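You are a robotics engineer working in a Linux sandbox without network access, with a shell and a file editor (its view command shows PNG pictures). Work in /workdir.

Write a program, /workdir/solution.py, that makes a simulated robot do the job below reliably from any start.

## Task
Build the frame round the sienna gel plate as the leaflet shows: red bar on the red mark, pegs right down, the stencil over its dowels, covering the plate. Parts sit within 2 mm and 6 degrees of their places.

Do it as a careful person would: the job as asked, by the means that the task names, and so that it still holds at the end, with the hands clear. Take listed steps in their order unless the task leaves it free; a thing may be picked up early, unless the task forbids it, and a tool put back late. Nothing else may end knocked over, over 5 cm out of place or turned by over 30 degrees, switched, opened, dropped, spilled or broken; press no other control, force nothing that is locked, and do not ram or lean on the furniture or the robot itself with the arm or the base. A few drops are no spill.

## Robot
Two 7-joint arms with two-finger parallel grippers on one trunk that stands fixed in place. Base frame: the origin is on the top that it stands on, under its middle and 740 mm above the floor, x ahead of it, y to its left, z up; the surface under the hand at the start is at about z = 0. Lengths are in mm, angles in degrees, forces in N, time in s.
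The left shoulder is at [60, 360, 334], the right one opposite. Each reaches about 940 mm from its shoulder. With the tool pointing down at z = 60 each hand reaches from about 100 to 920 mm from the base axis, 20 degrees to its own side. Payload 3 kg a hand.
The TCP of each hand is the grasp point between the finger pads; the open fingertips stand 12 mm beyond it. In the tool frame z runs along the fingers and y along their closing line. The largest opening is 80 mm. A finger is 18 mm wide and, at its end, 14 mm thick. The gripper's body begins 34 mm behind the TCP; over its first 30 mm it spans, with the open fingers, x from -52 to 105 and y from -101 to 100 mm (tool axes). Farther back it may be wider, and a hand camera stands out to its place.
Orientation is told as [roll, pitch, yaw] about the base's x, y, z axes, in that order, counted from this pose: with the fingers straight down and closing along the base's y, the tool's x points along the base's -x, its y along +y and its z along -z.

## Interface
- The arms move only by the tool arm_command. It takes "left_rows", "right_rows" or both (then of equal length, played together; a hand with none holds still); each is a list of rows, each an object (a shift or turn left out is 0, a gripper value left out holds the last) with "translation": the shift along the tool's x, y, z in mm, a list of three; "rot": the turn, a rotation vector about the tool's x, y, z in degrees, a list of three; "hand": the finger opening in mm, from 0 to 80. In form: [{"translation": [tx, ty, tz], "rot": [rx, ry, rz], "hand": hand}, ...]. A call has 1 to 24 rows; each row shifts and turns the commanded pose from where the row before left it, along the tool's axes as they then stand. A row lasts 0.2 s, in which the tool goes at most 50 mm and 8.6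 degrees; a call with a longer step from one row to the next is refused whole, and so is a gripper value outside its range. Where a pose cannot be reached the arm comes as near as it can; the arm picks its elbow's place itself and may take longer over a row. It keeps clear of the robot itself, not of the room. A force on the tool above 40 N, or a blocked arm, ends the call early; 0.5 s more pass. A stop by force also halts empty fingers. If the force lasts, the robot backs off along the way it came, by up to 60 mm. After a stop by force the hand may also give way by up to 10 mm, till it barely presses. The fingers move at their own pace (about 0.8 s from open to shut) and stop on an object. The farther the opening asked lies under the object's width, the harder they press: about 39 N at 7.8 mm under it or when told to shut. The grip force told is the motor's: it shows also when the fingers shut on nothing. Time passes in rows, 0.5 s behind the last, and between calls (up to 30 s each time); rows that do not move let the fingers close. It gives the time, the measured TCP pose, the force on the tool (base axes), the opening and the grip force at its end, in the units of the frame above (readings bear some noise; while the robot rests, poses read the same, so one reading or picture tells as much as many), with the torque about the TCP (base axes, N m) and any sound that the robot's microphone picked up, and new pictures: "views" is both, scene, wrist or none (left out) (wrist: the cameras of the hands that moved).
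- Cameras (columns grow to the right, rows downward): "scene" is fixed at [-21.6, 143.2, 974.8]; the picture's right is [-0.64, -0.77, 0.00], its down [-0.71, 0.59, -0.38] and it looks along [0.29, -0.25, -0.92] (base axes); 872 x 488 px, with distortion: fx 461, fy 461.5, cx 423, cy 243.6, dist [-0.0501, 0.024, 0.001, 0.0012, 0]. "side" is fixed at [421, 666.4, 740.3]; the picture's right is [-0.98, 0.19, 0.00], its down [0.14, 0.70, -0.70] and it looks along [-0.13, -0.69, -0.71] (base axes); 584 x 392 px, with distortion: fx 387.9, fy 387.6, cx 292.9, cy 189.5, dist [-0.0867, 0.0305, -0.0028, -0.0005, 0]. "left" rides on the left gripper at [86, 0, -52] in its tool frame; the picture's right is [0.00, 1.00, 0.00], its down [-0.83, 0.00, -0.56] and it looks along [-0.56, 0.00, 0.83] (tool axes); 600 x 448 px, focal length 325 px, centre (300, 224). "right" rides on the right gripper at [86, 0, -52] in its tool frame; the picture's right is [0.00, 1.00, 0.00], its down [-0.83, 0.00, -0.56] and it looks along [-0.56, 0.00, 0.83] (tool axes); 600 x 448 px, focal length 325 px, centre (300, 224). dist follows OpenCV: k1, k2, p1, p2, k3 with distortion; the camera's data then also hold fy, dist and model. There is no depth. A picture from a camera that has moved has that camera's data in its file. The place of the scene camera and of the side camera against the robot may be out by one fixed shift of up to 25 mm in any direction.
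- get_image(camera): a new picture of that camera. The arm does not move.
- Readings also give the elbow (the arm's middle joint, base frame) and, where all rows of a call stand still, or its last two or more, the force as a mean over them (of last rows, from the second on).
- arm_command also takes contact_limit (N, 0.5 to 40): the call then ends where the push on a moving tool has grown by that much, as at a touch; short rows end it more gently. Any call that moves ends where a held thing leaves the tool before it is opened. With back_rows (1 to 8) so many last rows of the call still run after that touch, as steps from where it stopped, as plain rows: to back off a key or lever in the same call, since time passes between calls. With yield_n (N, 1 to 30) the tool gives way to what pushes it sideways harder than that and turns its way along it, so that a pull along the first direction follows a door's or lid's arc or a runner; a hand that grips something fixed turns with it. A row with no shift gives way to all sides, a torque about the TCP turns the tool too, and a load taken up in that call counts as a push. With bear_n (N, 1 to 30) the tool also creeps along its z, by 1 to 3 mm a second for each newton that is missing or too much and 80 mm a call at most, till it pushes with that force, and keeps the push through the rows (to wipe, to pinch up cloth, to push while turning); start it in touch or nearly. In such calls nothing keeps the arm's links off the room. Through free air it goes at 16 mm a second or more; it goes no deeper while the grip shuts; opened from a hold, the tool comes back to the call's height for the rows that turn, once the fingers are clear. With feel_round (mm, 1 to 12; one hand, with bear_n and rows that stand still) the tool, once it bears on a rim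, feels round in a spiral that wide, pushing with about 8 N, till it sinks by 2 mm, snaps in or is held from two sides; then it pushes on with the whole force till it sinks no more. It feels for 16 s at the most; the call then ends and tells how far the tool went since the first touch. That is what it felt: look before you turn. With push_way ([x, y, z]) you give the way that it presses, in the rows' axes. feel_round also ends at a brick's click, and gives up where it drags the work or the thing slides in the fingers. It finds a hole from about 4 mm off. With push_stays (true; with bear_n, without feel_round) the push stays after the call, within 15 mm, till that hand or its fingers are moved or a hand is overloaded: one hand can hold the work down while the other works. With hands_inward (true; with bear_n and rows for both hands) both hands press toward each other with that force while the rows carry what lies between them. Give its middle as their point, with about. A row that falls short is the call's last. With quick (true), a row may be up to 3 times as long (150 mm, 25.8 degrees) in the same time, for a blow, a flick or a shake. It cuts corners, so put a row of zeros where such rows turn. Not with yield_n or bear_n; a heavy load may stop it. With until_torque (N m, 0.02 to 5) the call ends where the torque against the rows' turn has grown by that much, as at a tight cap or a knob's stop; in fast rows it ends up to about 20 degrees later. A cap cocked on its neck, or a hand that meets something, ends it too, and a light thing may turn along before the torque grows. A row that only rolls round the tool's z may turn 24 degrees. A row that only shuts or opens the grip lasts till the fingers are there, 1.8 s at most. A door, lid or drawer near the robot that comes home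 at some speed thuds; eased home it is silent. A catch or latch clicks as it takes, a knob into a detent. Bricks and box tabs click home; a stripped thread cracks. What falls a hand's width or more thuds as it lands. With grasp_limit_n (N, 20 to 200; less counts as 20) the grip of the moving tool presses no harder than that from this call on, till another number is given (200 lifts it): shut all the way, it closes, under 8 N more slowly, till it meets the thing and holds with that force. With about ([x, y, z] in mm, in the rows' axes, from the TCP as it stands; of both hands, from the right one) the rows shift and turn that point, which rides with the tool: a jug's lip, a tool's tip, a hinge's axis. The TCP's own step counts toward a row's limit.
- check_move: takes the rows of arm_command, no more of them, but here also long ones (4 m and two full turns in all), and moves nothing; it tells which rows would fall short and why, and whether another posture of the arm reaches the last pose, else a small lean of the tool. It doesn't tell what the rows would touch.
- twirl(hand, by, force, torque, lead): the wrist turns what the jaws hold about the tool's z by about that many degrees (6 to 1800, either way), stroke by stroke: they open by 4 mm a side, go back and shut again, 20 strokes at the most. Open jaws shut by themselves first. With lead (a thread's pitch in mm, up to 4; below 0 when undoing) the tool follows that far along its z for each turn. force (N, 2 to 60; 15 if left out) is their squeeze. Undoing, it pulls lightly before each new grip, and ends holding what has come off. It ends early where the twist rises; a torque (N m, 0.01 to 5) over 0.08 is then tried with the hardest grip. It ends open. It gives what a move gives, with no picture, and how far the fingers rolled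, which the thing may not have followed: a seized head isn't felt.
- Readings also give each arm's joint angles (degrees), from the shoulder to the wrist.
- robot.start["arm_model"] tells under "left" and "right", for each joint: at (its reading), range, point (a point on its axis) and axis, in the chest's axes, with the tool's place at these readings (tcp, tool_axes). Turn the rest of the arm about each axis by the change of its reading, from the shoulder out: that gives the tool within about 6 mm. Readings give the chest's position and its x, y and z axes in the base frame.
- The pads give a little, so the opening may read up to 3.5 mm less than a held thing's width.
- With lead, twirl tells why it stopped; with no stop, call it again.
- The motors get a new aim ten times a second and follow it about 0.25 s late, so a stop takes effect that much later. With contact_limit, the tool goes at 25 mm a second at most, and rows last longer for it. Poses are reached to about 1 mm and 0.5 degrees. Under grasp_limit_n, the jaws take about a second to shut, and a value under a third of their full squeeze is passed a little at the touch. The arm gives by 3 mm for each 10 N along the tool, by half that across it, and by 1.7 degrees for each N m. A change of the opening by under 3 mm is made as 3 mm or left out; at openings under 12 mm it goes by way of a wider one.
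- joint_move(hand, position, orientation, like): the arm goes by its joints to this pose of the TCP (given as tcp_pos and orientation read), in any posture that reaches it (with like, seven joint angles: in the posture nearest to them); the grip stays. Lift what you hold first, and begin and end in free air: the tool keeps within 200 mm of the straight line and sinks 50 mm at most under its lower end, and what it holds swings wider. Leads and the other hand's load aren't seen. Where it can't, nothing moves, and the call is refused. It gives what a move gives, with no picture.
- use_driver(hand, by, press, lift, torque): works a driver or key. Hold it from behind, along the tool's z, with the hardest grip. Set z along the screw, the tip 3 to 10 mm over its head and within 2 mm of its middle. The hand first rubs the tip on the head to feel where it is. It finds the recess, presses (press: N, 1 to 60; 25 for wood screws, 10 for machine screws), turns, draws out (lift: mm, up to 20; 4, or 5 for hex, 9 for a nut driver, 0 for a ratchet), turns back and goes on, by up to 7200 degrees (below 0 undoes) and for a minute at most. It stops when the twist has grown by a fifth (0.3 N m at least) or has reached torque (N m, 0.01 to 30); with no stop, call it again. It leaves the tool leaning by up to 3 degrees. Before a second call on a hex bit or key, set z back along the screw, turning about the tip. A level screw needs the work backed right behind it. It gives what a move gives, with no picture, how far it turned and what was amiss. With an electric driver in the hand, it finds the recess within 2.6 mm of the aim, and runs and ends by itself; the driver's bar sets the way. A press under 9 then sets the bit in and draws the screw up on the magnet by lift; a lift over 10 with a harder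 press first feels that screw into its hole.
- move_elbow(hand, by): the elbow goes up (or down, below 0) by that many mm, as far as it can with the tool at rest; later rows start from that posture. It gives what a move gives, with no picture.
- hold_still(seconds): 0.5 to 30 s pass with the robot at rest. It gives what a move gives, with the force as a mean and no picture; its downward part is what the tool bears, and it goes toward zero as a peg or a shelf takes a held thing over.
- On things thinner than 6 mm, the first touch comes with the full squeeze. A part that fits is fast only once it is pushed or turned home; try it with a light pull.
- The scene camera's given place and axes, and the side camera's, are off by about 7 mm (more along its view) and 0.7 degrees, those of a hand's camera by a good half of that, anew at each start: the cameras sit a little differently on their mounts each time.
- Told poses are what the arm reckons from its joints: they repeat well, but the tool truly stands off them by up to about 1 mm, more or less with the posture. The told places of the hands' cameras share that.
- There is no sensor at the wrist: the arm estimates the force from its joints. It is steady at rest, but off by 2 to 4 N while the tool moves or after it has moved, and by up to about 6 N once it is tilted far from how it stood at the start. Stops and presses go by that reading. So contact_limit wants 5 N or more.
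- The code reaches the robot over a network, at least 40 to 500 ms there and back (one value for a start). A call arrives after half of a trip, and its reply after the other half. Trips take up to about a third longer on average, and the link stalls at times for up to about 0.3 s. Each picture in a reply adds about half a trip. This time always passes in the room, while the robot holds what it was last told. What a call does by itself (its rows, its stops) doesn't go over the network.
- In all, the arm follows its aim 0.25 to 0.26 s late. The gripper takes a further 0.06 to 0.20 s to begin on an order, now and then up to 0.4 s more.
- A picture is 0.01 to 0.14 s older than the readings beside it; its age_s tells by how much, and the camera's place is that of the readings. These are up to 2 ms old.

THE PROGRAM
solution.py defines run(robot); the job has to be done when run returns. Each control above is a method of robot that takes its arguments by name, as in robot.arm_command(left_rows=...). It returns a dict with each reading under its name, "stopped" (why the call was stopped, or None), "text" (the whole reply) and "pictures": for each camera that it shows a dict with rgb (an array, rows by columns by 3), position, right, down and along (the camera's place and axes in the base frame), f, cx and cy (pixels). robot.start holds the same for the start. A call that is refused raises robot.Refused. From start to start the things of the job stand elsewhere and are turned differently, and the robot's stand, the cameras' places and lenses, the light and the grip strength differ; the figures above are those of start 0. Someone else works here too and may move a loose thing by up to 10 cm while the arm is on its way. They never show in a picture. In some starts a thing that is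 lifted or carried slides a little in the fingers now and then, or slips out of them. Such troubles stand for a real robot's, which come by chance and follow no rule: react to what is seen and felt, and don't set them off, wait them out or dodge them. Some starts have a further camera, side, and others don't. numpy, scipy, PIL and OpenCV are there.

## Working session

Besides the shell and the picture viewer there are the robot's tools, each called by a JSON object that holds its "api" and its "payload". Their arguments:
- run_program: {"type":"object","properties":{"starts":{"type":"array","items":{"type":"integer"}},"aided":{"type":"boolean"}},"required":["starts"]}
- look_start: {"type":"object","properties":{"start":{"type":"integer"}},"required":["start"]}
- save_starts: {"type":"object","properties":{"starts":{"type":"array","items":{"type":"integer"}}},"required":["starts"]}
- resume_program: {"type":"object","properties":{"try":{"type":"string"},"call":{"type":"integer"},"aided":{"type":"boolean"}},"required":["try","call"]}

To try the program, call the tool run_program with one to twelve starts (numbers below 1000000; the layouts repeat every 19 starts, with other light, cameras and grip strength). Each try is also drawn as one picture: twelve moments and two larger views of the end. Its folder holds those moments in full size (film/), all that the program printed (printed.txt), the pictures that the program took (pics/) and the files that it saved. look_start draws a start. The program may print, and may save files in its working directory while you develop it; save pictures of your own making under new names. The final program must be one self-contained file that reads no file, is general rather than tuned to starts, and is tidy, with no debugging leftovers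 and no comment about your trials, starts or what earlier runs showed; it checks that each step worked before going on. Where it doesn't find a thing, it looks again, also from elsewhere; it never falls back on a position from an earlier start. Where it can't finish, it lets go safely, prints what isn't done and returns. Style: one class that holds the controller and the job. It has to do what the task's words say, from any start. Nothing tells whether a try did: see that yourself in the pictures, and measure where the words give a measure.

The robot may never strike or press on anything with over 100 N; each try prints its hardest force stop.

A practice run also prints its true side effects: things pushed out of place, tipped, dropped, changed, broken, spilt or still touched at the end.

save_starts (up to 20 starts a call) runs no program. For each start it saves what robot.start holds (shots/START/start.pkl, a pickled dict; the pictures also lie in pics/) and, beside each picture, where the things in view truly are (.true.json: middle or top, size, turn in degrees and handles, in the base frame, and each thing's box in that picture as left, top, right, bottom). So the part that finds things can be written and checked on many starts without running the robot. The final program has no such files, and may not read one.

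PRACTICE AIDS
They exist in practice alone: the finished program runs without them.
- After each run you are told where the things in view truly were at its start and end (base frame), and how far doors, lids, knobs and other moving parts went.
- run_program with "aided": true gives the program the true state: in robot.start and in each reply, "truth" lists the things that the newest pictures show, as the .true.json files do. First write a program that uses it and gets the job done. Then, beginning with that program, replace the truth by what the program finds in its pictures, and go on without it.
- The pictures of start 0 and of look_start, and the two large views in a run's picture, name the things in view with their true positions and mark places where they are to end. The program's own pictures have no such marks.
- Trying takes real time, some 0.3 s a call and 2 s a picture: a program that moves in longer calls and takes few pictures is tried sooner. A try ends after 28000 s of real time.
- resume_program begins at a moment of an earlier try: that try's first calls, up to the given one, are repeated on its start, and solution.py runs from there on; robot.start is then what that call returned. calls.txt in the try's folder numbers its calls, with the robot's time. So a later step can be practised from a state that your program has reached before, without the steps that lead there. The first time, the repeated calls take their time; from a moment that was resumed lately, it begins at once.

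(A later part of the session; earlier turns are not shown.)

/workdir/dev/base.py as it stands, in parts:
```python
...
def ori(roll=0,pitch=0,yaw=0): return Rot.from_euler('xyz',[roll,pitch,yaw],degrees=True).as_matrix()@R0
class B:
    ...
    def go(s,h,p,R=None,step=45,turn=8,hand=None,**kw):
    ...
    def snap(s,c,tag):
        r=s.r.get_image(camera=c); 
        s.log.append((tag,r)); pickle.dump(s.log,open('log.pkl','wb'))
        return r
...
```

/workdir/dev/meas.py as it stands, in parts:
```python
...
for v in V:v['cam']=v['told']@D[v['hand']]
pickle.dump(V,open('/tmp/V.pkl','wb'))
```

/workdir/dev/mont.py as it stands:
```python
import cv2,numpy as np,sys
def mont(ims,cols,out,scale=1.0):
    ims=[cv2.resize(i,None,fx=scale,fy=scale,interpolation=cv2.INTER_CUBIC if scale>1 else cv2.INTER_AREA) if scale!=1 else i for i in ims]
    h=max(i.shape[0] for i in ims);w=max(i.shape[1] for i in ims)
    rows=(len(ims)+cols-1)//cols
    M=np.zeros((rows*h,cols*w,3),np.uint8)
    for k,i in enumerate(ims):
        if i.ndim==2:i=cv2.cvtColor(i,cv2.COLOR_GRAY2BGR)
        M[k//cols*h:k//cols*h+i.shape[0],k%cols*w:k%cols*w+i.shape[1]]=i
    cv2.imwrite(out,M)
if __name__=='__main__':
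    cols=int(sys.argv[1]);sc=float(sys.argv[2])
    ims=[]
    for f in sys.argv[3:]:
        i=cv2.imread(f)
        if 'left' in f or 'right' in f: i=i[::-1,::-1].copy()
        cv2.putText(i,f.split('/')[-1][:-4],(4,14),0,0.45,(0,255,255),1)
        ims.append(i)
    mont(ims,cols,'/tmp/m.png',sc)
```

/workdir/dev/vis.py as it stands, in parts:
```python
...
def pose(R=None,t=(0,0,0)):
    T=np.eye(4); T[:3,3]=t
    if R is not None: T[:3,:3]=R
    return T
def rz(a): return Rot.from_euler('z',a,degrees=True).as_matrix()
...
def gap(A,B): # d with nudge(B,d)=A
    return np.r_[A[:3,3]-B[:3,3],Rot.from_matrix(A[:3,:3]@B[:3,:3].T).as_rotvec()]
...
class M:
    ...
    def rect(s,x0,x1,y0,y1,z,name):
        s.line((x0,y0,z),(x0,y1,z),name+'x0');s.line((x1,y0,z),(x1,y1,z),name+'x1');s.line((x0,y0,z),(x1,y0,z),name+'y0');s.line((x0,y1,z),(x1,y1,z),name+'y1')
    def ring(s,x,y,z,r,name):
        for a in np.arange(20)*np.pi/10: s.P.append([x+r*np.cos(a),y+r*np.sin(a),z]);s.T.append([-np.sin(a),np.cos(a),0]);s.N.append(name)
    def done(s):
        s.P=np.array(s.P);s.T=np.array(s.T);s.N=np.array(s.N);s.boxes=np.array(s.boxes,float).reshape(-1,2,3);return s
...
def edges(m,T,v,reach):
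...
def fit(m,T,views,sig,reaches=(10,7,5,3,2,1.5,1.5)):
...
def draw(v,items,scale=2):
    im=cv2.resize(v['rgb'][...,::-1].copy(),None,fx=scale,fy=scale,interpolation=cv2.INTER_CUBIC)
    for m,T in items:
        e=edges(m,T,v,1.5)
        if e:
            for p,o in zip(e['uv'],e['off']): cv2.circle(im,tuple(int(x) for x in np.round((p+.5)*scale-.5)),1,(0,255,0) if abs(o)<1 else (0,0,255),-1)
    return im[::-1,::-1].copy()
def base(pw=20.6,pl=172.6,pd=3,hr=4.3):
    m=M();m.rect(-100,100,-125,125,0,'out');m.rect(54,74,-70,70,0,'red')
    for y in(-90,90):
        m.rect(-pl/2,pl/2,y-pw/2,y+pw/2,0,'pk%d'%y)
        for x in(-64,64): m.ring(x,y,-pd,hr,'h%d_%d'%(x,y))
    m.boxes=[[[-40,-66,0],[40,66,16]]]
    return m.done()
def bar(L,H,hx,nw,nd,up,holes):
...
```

```bash
cd /workdir; cat > dev/meas2.py <<'E'
import sys;sys.path.insert(0,'dev')
from vis import *
from mont import mont
from collections import defaultdict
np.set_printoptions(precision=2,suppress=True,linewidth=150)
V=pickle.load(open('/tmp/V.pkl','rb'))
def rail():
    m=M();m.rect(-10,10,-66,66,6.5,'top');m.rect(-10,10,-66,66,-6.5,'bot');m.rect(-106,-10,-66,66,-6,'sh')
    for y in(-40,40): m.ring(0,y,6.5,6.5,'h%d'%y)
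    m.boxes=[[[-10,-66,-6.5],[10,66,6.5]]];return m.done()
S=bar(172,19,64,20.6,8,1,[(64,4.3)]);Pl=bar(224,16,90,20.6,8,-1,[(90,4.3)]);Rd=bar(224,16,90,20.6,8,-1,[(90,4.3),(40,6.3)])
Rs=rz(-145+90)
parts={'base':(base(),pose(t=(320,8,24))),'s1':(S,pose(rz(2),(385,183,21.5))),'s2':(S,pose(rz(-2),(385,-167,21.5))),'pale':(Pl,pose(rz(1),(385,-227,20))),'red':(Rd,pose(rz(-1),(385,-287,20))),'sten':(rail(),pose(Rs,np.array([351,309,18.5])+Rs@[48,0,0]))}
ims=defaultdict(list)
for name,(m,T0) in parts.items():
    acc=defaultdict(list)
    for i,v in enumerate(V):
        e=edges(m,T0,v,3)
        if not e or len(e['idx'])<100 or e['J'][:,:3].__abs__().max(1).mean()<1.2: continue
        T,H,q=fit(m,T0,[v],[2,2,1,.4,.4,.5],(8,6,4,3,2,1.5,1.5))
        print(name,i,v['tag'],len(e['idx']),'q%.2f'%q,gap(T,T0)*[1,1,1,57.3,57.3,57.3])
        ims[i].append((m,T))
        if q<.6: continue
        e=edges(m,T,v,2.5)
        for k,o,J,w in zip(e['idx'],e['off'],e['J'],e['w']):
            if abs(o)<2.5 and w>.4:
                d=T[:3,:3].T@J[:3];n=m.N[k]
                if n[0]=='h':
                    rad=np.array([m.T[k][1],-m.T[k][0],0]); 
                    if abs(d@rad)>1.2: acc['hole '+n].append(o/(d@rad))
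                else:
                    for a in range(3):
                        if abs(d[a])>max(1.2,.85*np.linalg.norm(d)): acc[n+' '+'xyz'[a]].append(o/d[a])
    print('   ',' | '.join('%s %.2f(%d)'%(k,np.median(a),len(a)) for k,a in sorted(acc.items()) if len(a)>=5))
mont([draw(V[i],ims[i],1.5) for i in (1,2,16,21)],2,'/tmp/m.png')
E
python3 dev/meas2.py
```

```text
base 0 top 627 q0.92 [-0.08  1.06 -0.14  0.11  0.04 -0.04]
base 1 top 258 q0.98 [ 0.06  1.1   0.16 -0.03  0.06 -0.02]
base 3 top 108 q0.91 [-0.45  1.02 -0.29 -0.05 -0.05 -0.03]
base 4 top 307 q0.98 [-0.19  0.86 -0.49  0.1  -0.02 -0.06]
base 5 top 255 q0.89 [-0.23  0.19 -0.45  0.12 -0.03  0.04]
base 7 top 355 q0.94 [-0.46  0.59 -1.02  0.05 -0.04  0.03]
base 11 pegpre 181 q0.90 [ 0.32 -0.09  0.1   0.01 -0.06  0.13]
base 13 peg 219 q0.91 [ 0.27  0.22  0.4   0.04 -0.09  0.09]
base 14 peg 134 q0.89 [ 0.48 -0.41 -0.02 -0.01 -0.1   0.11]
base 15 peg 134 q0.88 [ 0.45 -0.24 -0.04  0.04 -0.05  0.15]
base 18 obl 446 q0.93 [ 2.15  1.58 -0.31 -0.15 -0.11  0.12]
base 19 obl 213 q1.00 [ 0.37 -0.06  0.24 -0.13 -0.09  0.05]
base 20 obl 160 q0.89 [-1.05  0.11  0.39 -0.1   0.06  0.04]
base 22 obl 183 q0.97 [-0.69  0.6  -0.27 -0.01  0.   -0.07]
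base 23 obl 312 q0.97 [-1.34 -0.19  0.11  0.11 -0.01 -0.07]
    hole h-64_-90 -0.20(162) | hole h-64_90 -0.28(89) | hole h64_-90 -0.18(93) | hole h64_90 -0.21(57) | outx0 x 0.01(285) | outx1 x 0.02(181) | outx1 z 0.00(49) | outy0 y 0.00(313) | outy1 y -0.02(243) | outy1 z -0.01(33) | pk-90x0 x 0.02(15) | pk-90x1 x 0.27(7) | pk-90y0 y -0.09(165) | pk-90y1 y 0.11(101) | pk90x0 x 0.01(21) | pk90x1 x 0.07(18) | pk90y0 y -0.20(168) | pk90y0 z 0.01(53) | pk90y1 y 0.09(196) | pk90y1 z 0.07(14) | redx0 x 0.04(192) | redx0 z 0.08(9) | redx1 x -0.14(168) | redx1 z -0.01(50) | redy0 y 0.13(18) | redy1 y -0.14(23) | redy1 z 0.21(12)
s1 0 top 194 q0.96 [ 0.06  0.78 -0.27  0.03  0.05 -0.12]
s1 1 top 230 q0.97 [ 0.06  0.54 -0.56  0.04  0.01  0.07]
s1 2 top 171 q0.98 [ 0.11  0.68 -0.78 -0.07 -0.03  0.05]
s1 3 top 123 q0.95 [-0.18  0.66 -0.38 -0.02 -0.14 -0.11]
s1 4 top 172 q0.97 [-0.2   1.12 -0.88  0.31 -0.02 -0.08]
s1 20 obl 145 q0.96 [-0.5  -1.16 -0.93 -0.12 -0.   -0.  ]
s1 21 obl 171 q0.98 [ 0.58 -0.29 -0.65 -0.02 -0.13  0.08]
    c0 x 0.02(10) | c1 x 0.04(49) | c10 x -0.12(10) | c2 x -0.14(47) | c3 x -0.14(39) | c4 x 0.36(20) | c5 x 0.39(34) | c5 z 0.02(10) | c6 x -0.13(14) | c8 x 0.40(10) | c9 x 0.07(10) | hole h-64_1 -0.23(106) | hole h64_1 -0.10(20) | s0_-10 x 0.34(6) | s0_10 x 0.13(6) | s11_10 y -0.15(45) | s1_-10 y 0.03(6) | s1_10 y -0.03(9) | s2_-10 x -0.26(6) | s2_10 x -0.06(5) | s3_-10 y 0.24(10) | s3_10 y 0.15(17) | s4_10 x 0.05(5) | s5_-10 y -0.04(36) | s5_10 y -0.05(57) | s7_-10 y 0.15(5) | s7_10 y 0.01(5)
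s2 0 top 184 q0.94 [-0.13  1.37 -0.59 -0.02 -0.01  0.  ]
s2 5 top 296 q0.96 [-0.15  0.75 -1.09 -0.03 -0.01  0.04]
s2 7 top 115 q0.97 [-0.36  0.94 -0.74 -0.23 -0.05 -0.02]
s2 11 pegpre 182 q0.96 [ 0.81  0.12  0.04  0.03 -0.16  0.03]
s2 13 peg 130 q0.50 [ 0.85  0.38  0.51 -0.02 -0.15 -0.03]
s2 16 obl 248 q0.98 [ 1.55  1.73 -1.46  0.01 -0.02 -0.05]
s2 17 obl 285 q0.95 [ 1.01 -0.21 -0.43 -0.15 -0.14  0.02]
s2 18 obl 208 q0.71 [ 0.    2.12 -0.2  -0.27 -0.03  0.11]
s2 19 obl 114 q0.94 [ 0.83 -0.36 -0.11 -0.1   0.1   0.  ]
    c0 x -0.08(14) | c1 x 0.06(44) | c10 x -0.11(8) | c10 z 0.02(10) | c2 x -0.09(27) | c3 x -0.14(28) | c4 x 0.36(36) | c5 x 0.13(41) | c6 x -0.13(20) | c6 z 0.19(20) | c8 x 0.33(20) | c8 z 0.31(20) | c9 x 0.07(18) | c9 z -0.20(10) | hole h-64_1 -0.16(113) | hole h64_1 -0.25(24) | s0_-10 y 0.13(6) | s0_10 x 0.04(24) | s0_10 y -0.19(6) | s10_-10 x -0.10(5) | s10_-10 y -0.02(6) | s11_-10 y -0.00(155) | s11_-10 z 0.37(54) | s1_-10 y 0.15(8) | s1_10 y -0.11(8) | s2_10 x -0.27(6) | s3_-10 y -0.15(21) | s3_-10 z -0.26(5) | s3_10 y 0.03(14) | s4_-10 x 0.08(6) | s5_-10 y 0.05(100) | s5_-10 z -0.08(35) | s5_10 y -0.02(102) | s5_10 z -0.05(35) | s7_-10 y -0.18(12) | s7_-10 z -0.04(6) | s7_10 z 0.09(5)
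pale 5 top 208 q1.00 [-0.1   0.74 -0.73  0.01  0.01  0.05]
pale 6 top 116 q0.99 [-0.54  0.75  0.18  0.12 -0.06  0.07]
pale 10 shut 314 q0.94 [ 0.12  1.69  0.32 -0.13  0.08  0.06]
pale 16 obl 217 q0.98 [ 1.52  1.35 -0.7   0.25 -0.03 -0.05]
pale 17 obl 228 q0.98 [ 0.4  -0.5   0.79 -0.03  0.06  0.08]
    c0 x 0.00(40) | c1 x 0.10(12) | c11 x -0.08(10) | c11 z -0.04(10) | hole h-90_8 -0.17(80) | hole h90_8 -0.21(24) | s0_-10 x 0.36(5) | s0_-10 y 0.04(6) | s0_10 x 0.06(5) | s0_10 y -0.05(5) | s11_-10 y -0.08(204) | s11_-10 z -0.09(63) | s11_10 y 0.06(207) | s11_10 z 0.01(48) | s3_-10 y -0.03(6) | s3_10 y -0.04(6) | s5_-10 y 0.07(13) | s5_10 y 0.05(21)
red 5 top 339 q0.98 [-0.15  0.83 -1.09 -0.3   0.05  0.04]
red 6 top 101 q0.92 [-0.29  0.9  -0.3  -0.05 -0.13  0.08]
red 11 pegpre 149 q0.91 [ 1.22 -0.08 -0.18 -0.08 -0.12  0.01]
red 13 peg 177 q0.92 [ 1.29  0.19 -0.17 -0.08 -0.08  0.07]
red 14 peg 160 q0.90 [ 1.62 -0.54 -0.06 -0.11 -0.06  0.04]
red 15 peg 160 q0.89 [ 1.62 -0.42 -0.04 -0.11 -0.08  0.06]
red 16 obl 345 q0.99 [ 1.51  1.35 -0.43 -0.13 -0.05 -0.  ]
red 17 obl 356 q0.98 [ 0.72 -0.54  0.4  -0.31 -0.04  0.07]
    c0 x -0.04(30) | c1 x 0.05(11) | c11 x -0.05(10) | c11 z 0.04(10) | hole h-40_8 -0.24(89) | hole h-90_8 -0.17(138) | hole h40_8 -0.26(47) | hole h90_8 -0.23(44) | s0_-10 x 0.03(10) | s0_10 y -0.26(5) | s10_10 y -0.09(10) | s11_-10 y -0.04(80) | s11_10 y 0.04(168) | s1_10 y -0.02(9) | s3_10 y -0.02(17) | s5_10 y -0.06(119) | s7_10 y -0.36(10) | s9_10 y -0.33(6)
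sten 1 top 243 q0.73 [ 0.23  0.29  0.37  0.01 -0.01 -0.27]
sten 2 top 336 q0.65 [-0.9   1.79  0.39  0.09  0.02 -0.33]
sten 20 obl 214 q0.63 [-0.53  1.04  2.2   0.12  0.12 -0.31]
sten 21 obl 109 q0.77 [ 0.62  0.74 -0.69  0.11 -0.05 -0.17]
    botx0 x 0.02(79) | botx1 x -0.03(39) | hole h-40 -0.07(52) | hole h40 -0.14(42) | shx0 x 0.01(19) | shx1 x -0.05(79) | shy0 y -0.03(62) | shy1 y 0.02(48) | topx0 x -0.22(27) | topx1 x 0.24(85) | topy0 y 0.19(12) | topy1 y -0.48(6)
```

View /tmp/m.png

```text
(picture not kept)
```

```bash
cd /workdir
cat > dev/meas3.py <<'E'
import sys;sys.path.insert(0,'dev')
from vis import *
from mont import mont
np.set_printoptions(precision=2,suppress=True,linewidth=150)
V=pickle.load(open('/tmp/V.pkl','rb'))
def rail(H,L,W,hr):
    m=M();m.rect(-W/2,W/2,-66,66,H,'top');m.rect(-W/2,W/2,-66,66,0,'bot');m.rect(-L,-W/2,-66,66,.5,'sh')
    for y in(-40,40): m.ring(0,y,H,hr,'h%d'%y)
    m.boxes=[[[-W/2,-66,0],[W/2,66,H]]];return m.done()
Rs=rz(-145+90);T0=pose(Rs,np.array([351,309,12])+Rs@[48,0,0])
def score(a):
    m=rail(*a);q=[]
    for i in (1,2,20,21):
        T,H,_=fit(m,T0,[V[i]],[2,2,1,.3,.3,.5],(8,6,4,3,2,1.5,1.5));e=edges(m,T,V[i],2)
        q.append(np.mean(np.minimum(np.abs(e['off']),1.5)))
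    return np.mean(q)
a=[13,106,20,6.3]
for it in range(2):
  for k,vals in enumerate(([11,12,12.5,13,13.5,14],[104,105,106,107,108],[19,20,21,22],[6.1,6.3,6.5,6.7])):
    s=[score(a[:k]+[x]+a[k+1:]) for x in vals];a[k]=vals[int(np.argmin(s))];print(k,vals,np.round(s,3))
print(a)
def crop(i,c,r,k):
    im=V[i]['rgb'][::-1,::-1,::-1][c[1]-r:c[1]+r,c[0]-r:c[0]+r]
    return cv2.resize(np.clip((im/255.)**.7*300,0,255).astype(np.uint8),None,fx=k,fy=k,interpolation=cv2.INTER_CUBIC)
mont([crop(13,(295,90),75,4),crop(14,(295,95),75,4),crop(21,(235,210),75,4)],3,'/tmp/m.png')
print(V[13]['cam'],V[13]['tool'])
E
python3 dev/meas3.py
```

```text
0 [11, 12, 12.5, 13, 13.5, 14] [0.68 0.59 0.59 0.59 0.61 0.61]
1 [104, 105, 106, 107, 108] [0.6  0.57 0.59 0.63 0.65]
2 [19, 20, 21, 22] [0.68 0.57 0.48 0.36]
3 [6.1, 6.3, 6.5, 6.7] [0.39 0.36 0.36 0.41]
0 [11, 12, 12.5, 13, 13.5, 14] [0.34 0.22 0.28 0.36 0.45 0.48]
1 [104, 105, 106, 107, 108] [0.29 0.22 0.29 0.32 0.35]
2 [19, 20, 21, 22] [0.65 0.58 0.46 0.22]
3 [6.1, 6.3, 6.5, 6.7] [0.25 0.22 0.21 0.26]
[12, 105, 22, 6.5]
[[  -0.      0.83    0.56  156.62]
 [   1.      0.     -0.   -167.  ]
 [  -0.01    0.56   -0.83  146.47]
 [   0.      0.      0.      1.  ]] [[  -1.      0.     -0.    244.36]
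 [   0.      1.     -0.   -165.81]
 [   0.     -0.     -1.     99.54]
 [   0.      0.      0.      1.  ]]
```

View /tmp/m.png

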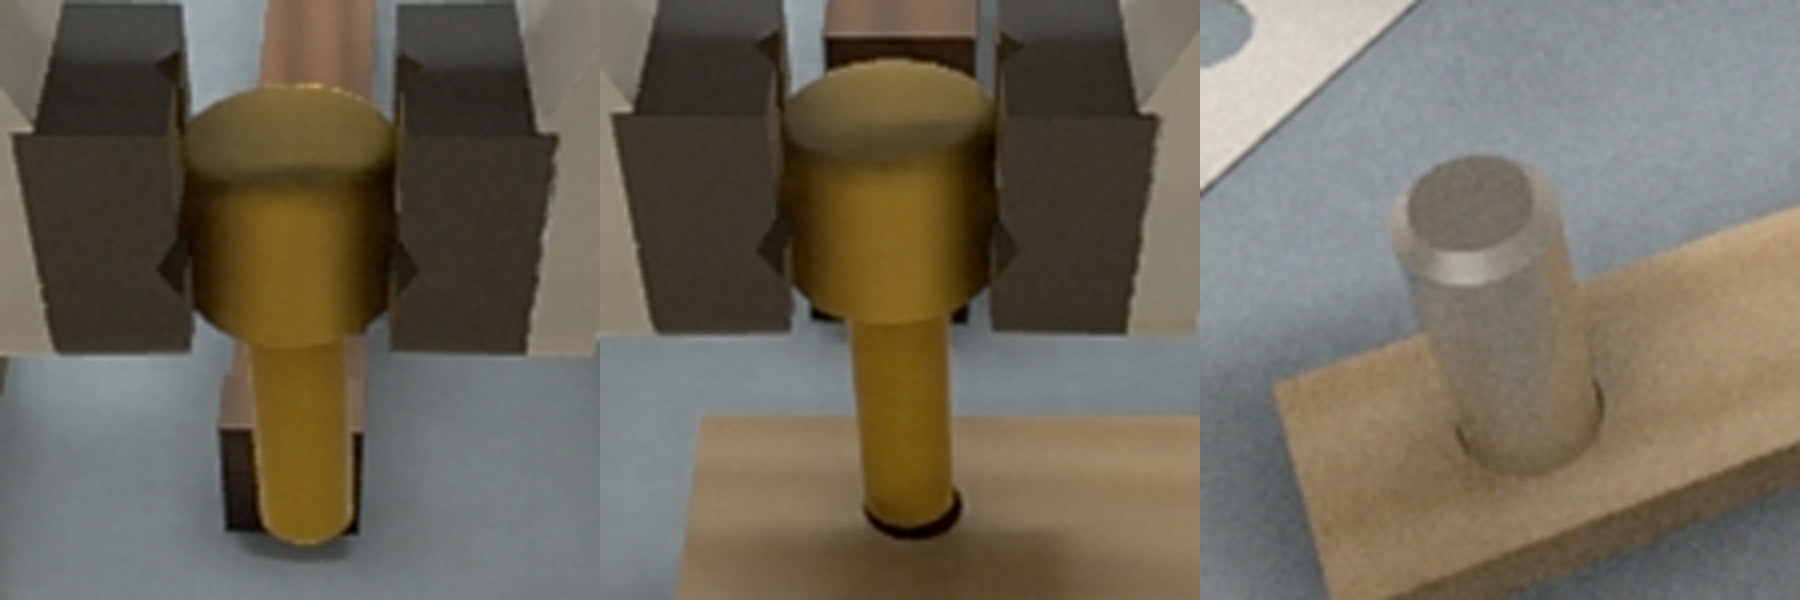

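```bash
cd /workdir
cat dev/base.py > solution.py; cat >> solution.py <<'E'
def Y(yaw,pitch): return Rot.from_euler('z',yaw,degrees=True).as_matrix()@ori(0,pitch,0)
def chk(b,h,p,R,tag):
    p0,Ra=b.pose(h); p=np.array(p,float)
    rows=b.rows(p0,Ra,p+[0,0,80],R,1000,1000)+b.rows(p+[0,0,80],R,p,R,1000,1000)
    r=b.r.check_move(**{h+'_rows':rows}); print(tag,h,p,'|',r['text'].replace('\n',' ')); return r
def run(robot):
    b=B(robot)
    b.go('right',[430,-330,250])
    b.go('left',[430,380,250])
    for y in (-317,-467):
        for yaw,pi in ((0,0),(0,20),(0,30),(0,40),(45,30),(-45,30)):
            r=chk(b,'right',[245,y,47],Y(yaw,pi),f'yaw{yaw} p{pi}')
    print(r)
    for p in ([167,273,33],[187,294,33],[154,22,33],[150,58,33],[148,141,33]):
        for yaw,pi in ((30,0),(60,0),(90,0),(130,0),(180,0)):
            chk(b,'right',p,Y(yaw,pi),f'yaw{yaw} p{pi}')
    # closeness of the hands
    b.go('right',[370,-60,170],Y(90,-45)); b.go('right',[370,-20,170],Y(90,-90),hand=12)
    b.go('left',[370,60,290],Y(-90,0),hand=30)
    for z in (250,220,205,198,192):
        r=b.go('left',[370,-20,z],Y(-90,0),step=8); print(r['text'].split('\n')[0][:300] if r['stopped'] else [l for l in r['text'].split('\n') if ':' not in l or 'short' in l or 'reach' in l])
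    b.snap('left','x'); b.snap('side','x')
    r=b.go('left',[370,-20,200],hand=12);b.snap('left','x')
    b.go('left',[370,-20,290],hand=30);b.go('left',[430,380,250],Y(0,0))
    b.go('right',[370,-60,200],Y(90,-45));b.go('right',[430,-330,250],Y(0,0))
E
```

```text
(no output)
```

{"api": "run_program", "payload": {"starts": [16]}}

```text
start 16: the program ran to its end; ended at 46 s after 55 calls; force stops 0; side effects: none; picture: runs/006_start16/film.png
truly, at the start (base frame, mm): dark side bar middle [385.0, 33.0, 22.0], turned -88.0 degrees; dark side bar middle [385.0, -317.0, 22.0], turned -92.0 degrees; pale front bar middle [385.0, -377.0, 20.0], turned 1.0 degrees; red back bar middle [385.0, -437.0, 20.0], turned -1.0 degrees; yellow peg middle [245.0, -317.0, 30.0], turned -90.0 degrees; yellow peg middle [245.0, -367.0, 30.0], turned -90.0 degrees; yellow peg middle [245.0, -417.0, 30.0], turned -90.0 degrees; yellow peg middle [245.0, -467.0, 30.0], turned -90.0 degrees; register dowel middle [154.0, 22.0, 18.0], turned 72.0 degrees; register dowel middle [279.0, 143.0, 30.0], turned 37.0 degrees; framed pebble stencil middle [438.0, 151.0, 19.0], turned 8.0 degrees; frame leaflet middle [620.0, -142.0, 133.0], turned -90.0 degrees; frame project board middle [355.0, -142.0, 16.0], turned -90.0 degrees; gel plate base middle [320.0, -142.0, 26.0], turned -90.0 degrees; teal t-shirt middle [329.0, -646.0, 32.0], its own corners (two of the hem, then the upper outer ends) [[242.0, -653.0, 2.0], [314.0, -641.0, 1.0], [374.0, -744.0, 1.0], [270.0, -570.0, 1.0]], the middle of its top edge [416.0, -669.0, 2.0], 21% lying open
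truly, at the end (base frame, mm): dark side bar middle [385.0, 33.0, 22.0], turned -88.0 degrees; dark side bar middle [385.0, -317.0, 22.0], turned -92.0 degrees; pale front bar middle [385.0, -377.0, 20.0], turned 1.0 degrees; red back bar middle [385.0, -437.0, 20.0], turned -1.0 degrees; yellow peg middle [245.0, -317.0, 30.0], turned -90.0 degrees; yellow peg middle [245.0, -367.0, 30.0], turned -90.0 degrees; yellow peg middle [245.0, -417.0, 30.0], turned -90.0 degrees; yellow peg middle [245.0, -467.0, 30.0], turned -90.0 degrees; register dowel middle [154.0, 22.0, 18.0], turned 72.0 degrees; register dowel middle [279.0, 143.0, 30.0], turned 37.0 degrees; framed pebble stencil middle [438.0, 151.0, 19.0], turned 8.0 degrees; spotted cloth middle [332.0, 371.0, 15.0], its own corners [[468.0, 441.0, 1.0], [253.0, 451.0, 1.0], [205.0, 293.0, 1.0], [448.0, 303.0, 2.0]], 38% lying open; frame leaflet middle [620.0, -142.0, 133.0], turned -90.0 degrees; frame project board middle [355.0, -142.0, 16.0], turned -90.0 degrees; gel plate base middle [320.0, -142.0, 26.0], turned -90.0 degrees; teal t-shirt middle [329.0, -646.0, 32.0], its own corners (two of the hem, then the upper outer ends) [[242.0, -653.0, 2.0], [314.0, -641.0, 1.0], [374.0, -744.0, 1.0], [270.0, -570.0, 1.0]], the middle of its top edge [416.0, -669.0, 2.0], 21% lying open
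w60 p0 right [154.  22.  33.] | every row is in reach
yaw90 p0 right [154.  22.  33.] | every row is in reach
yaw130 p0 right [154.  22.  33.] | every row is in reach
yaw180 p0 right [154.  22.  33.] | every row is in reach
yaw30 p0 right [150.  58.  33.] | every row is in reach
yaw60 p0 right [150.  58.  33.] | every row is in reach
yaw90 p0 right [150.  58.  33.] | every row is in reach
yaw130 p0 right [150.  58.  33.] | every row is in reach
yaw180 p0 right [150.  58.  33.] | every row is in reach
yaw30 p0 right [148. 141.  33.] | every row is in reach
yaw60 p0 right [148. 141.  33.] | every row is in reach
yaw90 p0 right [148. 141.  33.] | every row is in reach
yaw130 p0 right [148. 141.  33.] | every row is in reach
yaw180 p0 right [148. 141.  33.] | every row is in reach
right -> [370 -60 170] [370.5, -58.6, 169.3] [-0.3, -45.1, 90.4] [0.5, -1.7, 0.6] [59.6, -4.3, -21.0, 154.7, 93.7, 32.3, -137.0] 19.0
right -> [370 -20 170] [370.6, -20.5, 170.5] [44.3, -89.7, 45.3] [2.0, 0.2, 0.4] [49.6, 16.6, -24.2, 153.6, 117.5, 90.7, -166.8] 21.0
left -> [370  60 290] [370.7, 58.6, 290.8] [0.1, 0.3, -89.9] [1.1, 1.3, 0.0] [2.2, -22.1, 40.7, 142.8, 16.9, 55.6, -59.0] 24.2
left -> [370 -20 250] [370.3, -19.5, 249.7] [0.1, -0.2, -90.2] [-1.2, 1.9, 2.6] [0.0, -5.7, 50.5, 136.0, 6.0, 47.5, -43.8] 27.4
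[]
left -> [370 -20 220] [368.6, -19.9, 219.9] [0.1, -0.3, -90.2] [-0.3, -0.6, 3.2] [-0.2, -1.2, 51.1, 137.8, 1.5, 42.7, -40.4] 29.0
[]
left -> [370 -20 205] [370.3, -21.0, 205.1] [-0.3, 0.2, -89.8] [-0.4, -1.0, 2.1] [-0.1, 2.2, 50.9, 137.5, -2.4, 41.4, -37.3] 30.2
[]
left -> [370 -20 198] [370.0, -19.2, 197.8] [-0.2, -0.3, -89.9] [-0.4, -0.7, 3.2] [-0.1, 2.8, 50.7, 138.5, -3.0, 39.7, -37.1] 31.2
[]
left -> [370 -20 192] [370.1, -20.6, 192.1] [0.2, 0.3, -89.9] [-1.9, 0.1, 4.1] [0.4, 4.3, 50.3, 138.2, -5.8, 39.2, -34.8] 32.4
[]
left -> [370 -20 200] [370.0, -19.3, 199.4] [0.2, 0.3, -89.9] [-1.5, -0.8, 1.2] [0.1, 2.7, 50.6, 138.2, -3.7, 40.2, -36.3] 34.8
left -> [370 -20 290] [369.9, -19.5, 291.2] [0.2, 0.2, -89.8] [1.4, -0.3, -0.6] [-1.5, -11.3, 51.1, 132.9, 10.4, 54.6, -46.9] 36.7
left -> [430 380 250] [431.1, 379.8, 248.8] [0.0, 0.1, 0.1] [-2.1, -1.8, 1.1] [-30.4, -27.1, 28.5, 156.4, 16.7, 49.1, -15.7] 40.0
right -> [370 -60 200] [370.5, -60.7, 199.5] [-0.3, -45.2, 90.5] [1.3, 1.4, -0.4] [56.2, -10.2, -17.7, 156.2, 86.1, 31.1, -129.0] 42.0
right -> [ 430 -330  250] [429.5, -329.9, 251.0] [-0.1, 0.0, -0.2] [0.5, 1.3, 0.7] [-7.3, -25.1, 12.5, 156.9, 7.0, 48.0, -0.4] 45.5
```

```bash
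cd /workdir; head -28 runs/006_start16/printed.txt | cut -c1-420; P=runs/006_start16/pics; python3 dev/mont.py 3 1 $(ls $P/*.png | grep -v 000_)
```

```text
right -> [ 430 -330  250] [428.9, -330.1, 249.8] [-0.2, -0.1, 0.0] [0.4, 0.7, -1.2] [-6.6, -25.0, 11.8, 157.1, 6.5, 47.6, -0.3] 1.5
left -> [430 380 250] [428.4, 379.8, 249.5] [-0.2, -0.1, 0.0] [-0.2, -0.7, 0.5] [-31.8, -28.1, 29.9, 156.8, 18.3, 49.4, -17.1] 4.5
yaw0 p0 right [ 245. -317.   47.] | right hand would fall short: row 1, 2 (row 1: the arm would meet the robot's body; short by 88.0 mm and 0.0 degrees; no clear posture reaches the last pose from here; it does with the tool turned by [-21.0, 21.0, 0.0] degrees about the base axes)
yaw0 p20 right [ 245. -317.   47.] | right hand would fall short: row 1, 2 (row 1: the arm would meet the robot's body; short by 7.0 mm and 1.0 degrees; another posture of the arm reaches the last pose)
yaw0 p30 right [ 245. -317.   47.] | every row is in reach
yaw0 p40 right [ 245. -317.   47.] | every row is in reach
yaw45 p30 right [ 245. -317.   47.] | every row is in reach
yaw-45 p30 right [ 245. -317.   47.] | every row is in reach
yaw0 p0 right [ 245. -467.   47.] | right hand would fall short: row 1, 2 (row 1: the arm would meet the robot's body; short by 100.0 mm and 0.0 degrees; another posture of the arm reaches the last pose)
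yaw0 p20 right [ 245. -467.   47.] | every row is in reach
yaw0 p30 right [ 245. -467.   47.] | every row is in reach
yaw0 p40 right [ 245. -467.   47.] | every row is in reach
yaw45 p30 right [ 245. -467.   47.] | right hand would fall short: row 1, 2 (row 1: the arm would meet the robot's body; short by 15.0 mm and 3.0 degrees; another posture of the arm reaches the last pose)
yaw-45 p30 right [ 245. -467.   47.] | every row is in reach
{'stopped': None, 'text': 'every row is in reach', 'every row is in reach': '', 'pictures': {}}
yaw30 p0 right [167. 273.  33.] | right hand would fall short: row 1, 2 (row 1: the arm would meet the other arm; short by 59.0 mm and 2.0 degrees; no clear posture reaches the last pose from here)
yaw60 p0 right [167. 273.  33.] | right hand would fall short: row 1, 2 (row 1: the arm would meet the other arm; short by 59.0 mm and 5.0 degrees; no clear posture reaches the last pose from here)
yaw90 p0 right [167. 273.  33.] | right hand would fall short: row 1, 2 (row 1: the arm would meet the other arm; short by 59.0 mm and 7.0 degrees; no clear posture reaches the last pose from here)
yaw130 p0 right [167. 273.  33.] | right hand would fall short: row 1, 2 (row 1: the arm would meet the other arm; short by 59.0 mm and 11.0 degrees; no clear posture reaches the last pose from here; it does with the tool turned by [3.0, 30.0, 0.0] degrees about the base axes)
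yaw180 p0 right [167. 273.  33.] | right hand would fall short: row 1, 2 (row 1: the arm would meet the other arm; short by 59.0 mm and 16.0 degrees; no clear posture reaches the last pose from here; it does with the tool turned by [0.0, 30.0, 0.0] degrees about the base axes)
yaw30 p0 right [187. 294.  33.] | right hand would fall short: row 1, 2 (row 1: the arm would meet the other arm; short by 50.0 mm and 2.0 degrees; no clear posture reaches the last pose from here)
yaw60 p0 right [187. 294.  33.] | right hand would fall short: row 1, 2 (row 1: the arm would meet the other arm; short by 50.0 mm and 4.0 degrees; no clear posture reaches the last pose from here)
yaw90 p0 right [187. 294.  33.] | right hand would fall short: row 1, 2 (row 1: the arm would meet the other arm; short by 50.0 mm and 7.0 degrees; no clear posture reaches the last pose from here)
yaw130 p0 right [187. 294.  33.] | right hand would fall short: row 1, 2 (row 1: the arm would meet the other arm; short by 49.0 mm and 9.0 degrees; no clear posture reaches the last pose from here; it does with the tool turned by [3.0, 30.0, 0.0] degrees about the base axes)
yaw180 p0 right [187. 294.  33.] | right hand would fall short: row 1, 2 (row 1: the arm would meet the other arm; short by 50.0 mm and 14.0 degrees; no clear posture reaches the last pose from here; it does with the tool turned by [30.0, 0.0, 0.0] degrees about the base axes)
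yaw30 p0 right [154.  22.  33.] | every row is in reach
yaw60 p0 right [154.  22.  33.] | every row is in reach
yaw90 p0 right [154.  22.  33.] | every row is in reach
```

View /tmp/m.png

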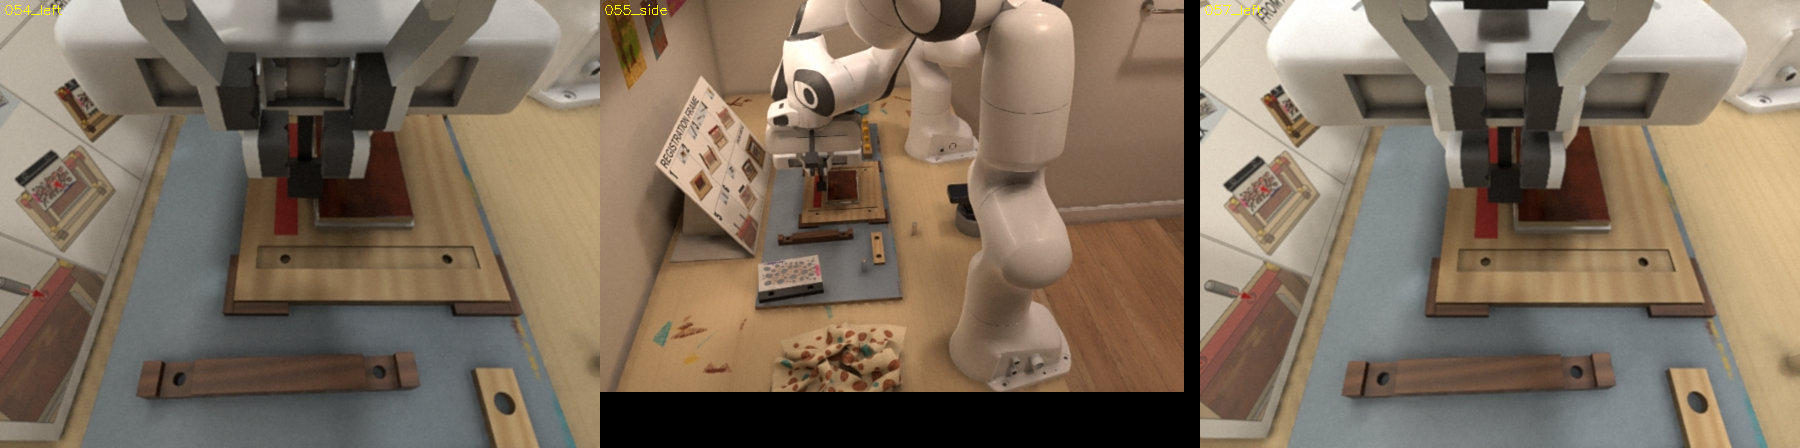

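```bash
cd /workdir
cat dev/base.py > solution.py; cat >> solution.py <<'E'
import re
def Y(yaw,pitch): return Rot.from_euler('z',yaw,degrees=True).as_matrix()@ori(0,pitch,0)
def chk(b,h,p,R):
    p0,Ra=b.pose(h); p=np.array(p,float); up=p+[0,0,70]
    mid=np.array([300,130,150.])
    rows=b.rows(p0,Ra,mid,R,1000,1000)+b.rows(mid,R,up,R,1000,1000)+b.rows(up,R,p,R,1000,1000)
    t=b.r.check_move(**{h+'_rows':rows})['text']
    if t.startswith('every'): return 'ok'
    m=re.search(r'row ([\d, ]+) \(row \d+: (.*?); short by ([\d.]+)',t)
    return (m.group(1).replace(', ','')+('O' if 'other' in m.group(2) else 'B' if 'body' in m.group(2) else 'J')+m.group(3)[:-2]) if m else t
def run(robot):
    b=B(robot)
    b.go('right',[430,-330,250])
    b.go('left',[430,380,300])
    b.go('left',[400,560,300],Y(30,0))
    b.go('right',[330,60,200],Y(80,0))
    for park in (([400,560,300],30),([150,730,330],75)):
        b.go('left',park[0],Y(park[1],0))
        for p in ([167,273,33],[187,294,33],[186,268,13]):
            for pi in (-30,-20,-10,0,20,35):
                print(p,pi,' '.join('%d:%s'%(yaw,chk(b,'right',p,Y(yaw,pi))) for yaw in ((50,90,130,170,210) if pi<=0 else (-30,-70,250,210,10))))
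    b.snap('scene','x');b.snap('side','x')
E
```

```text
(no output)
```

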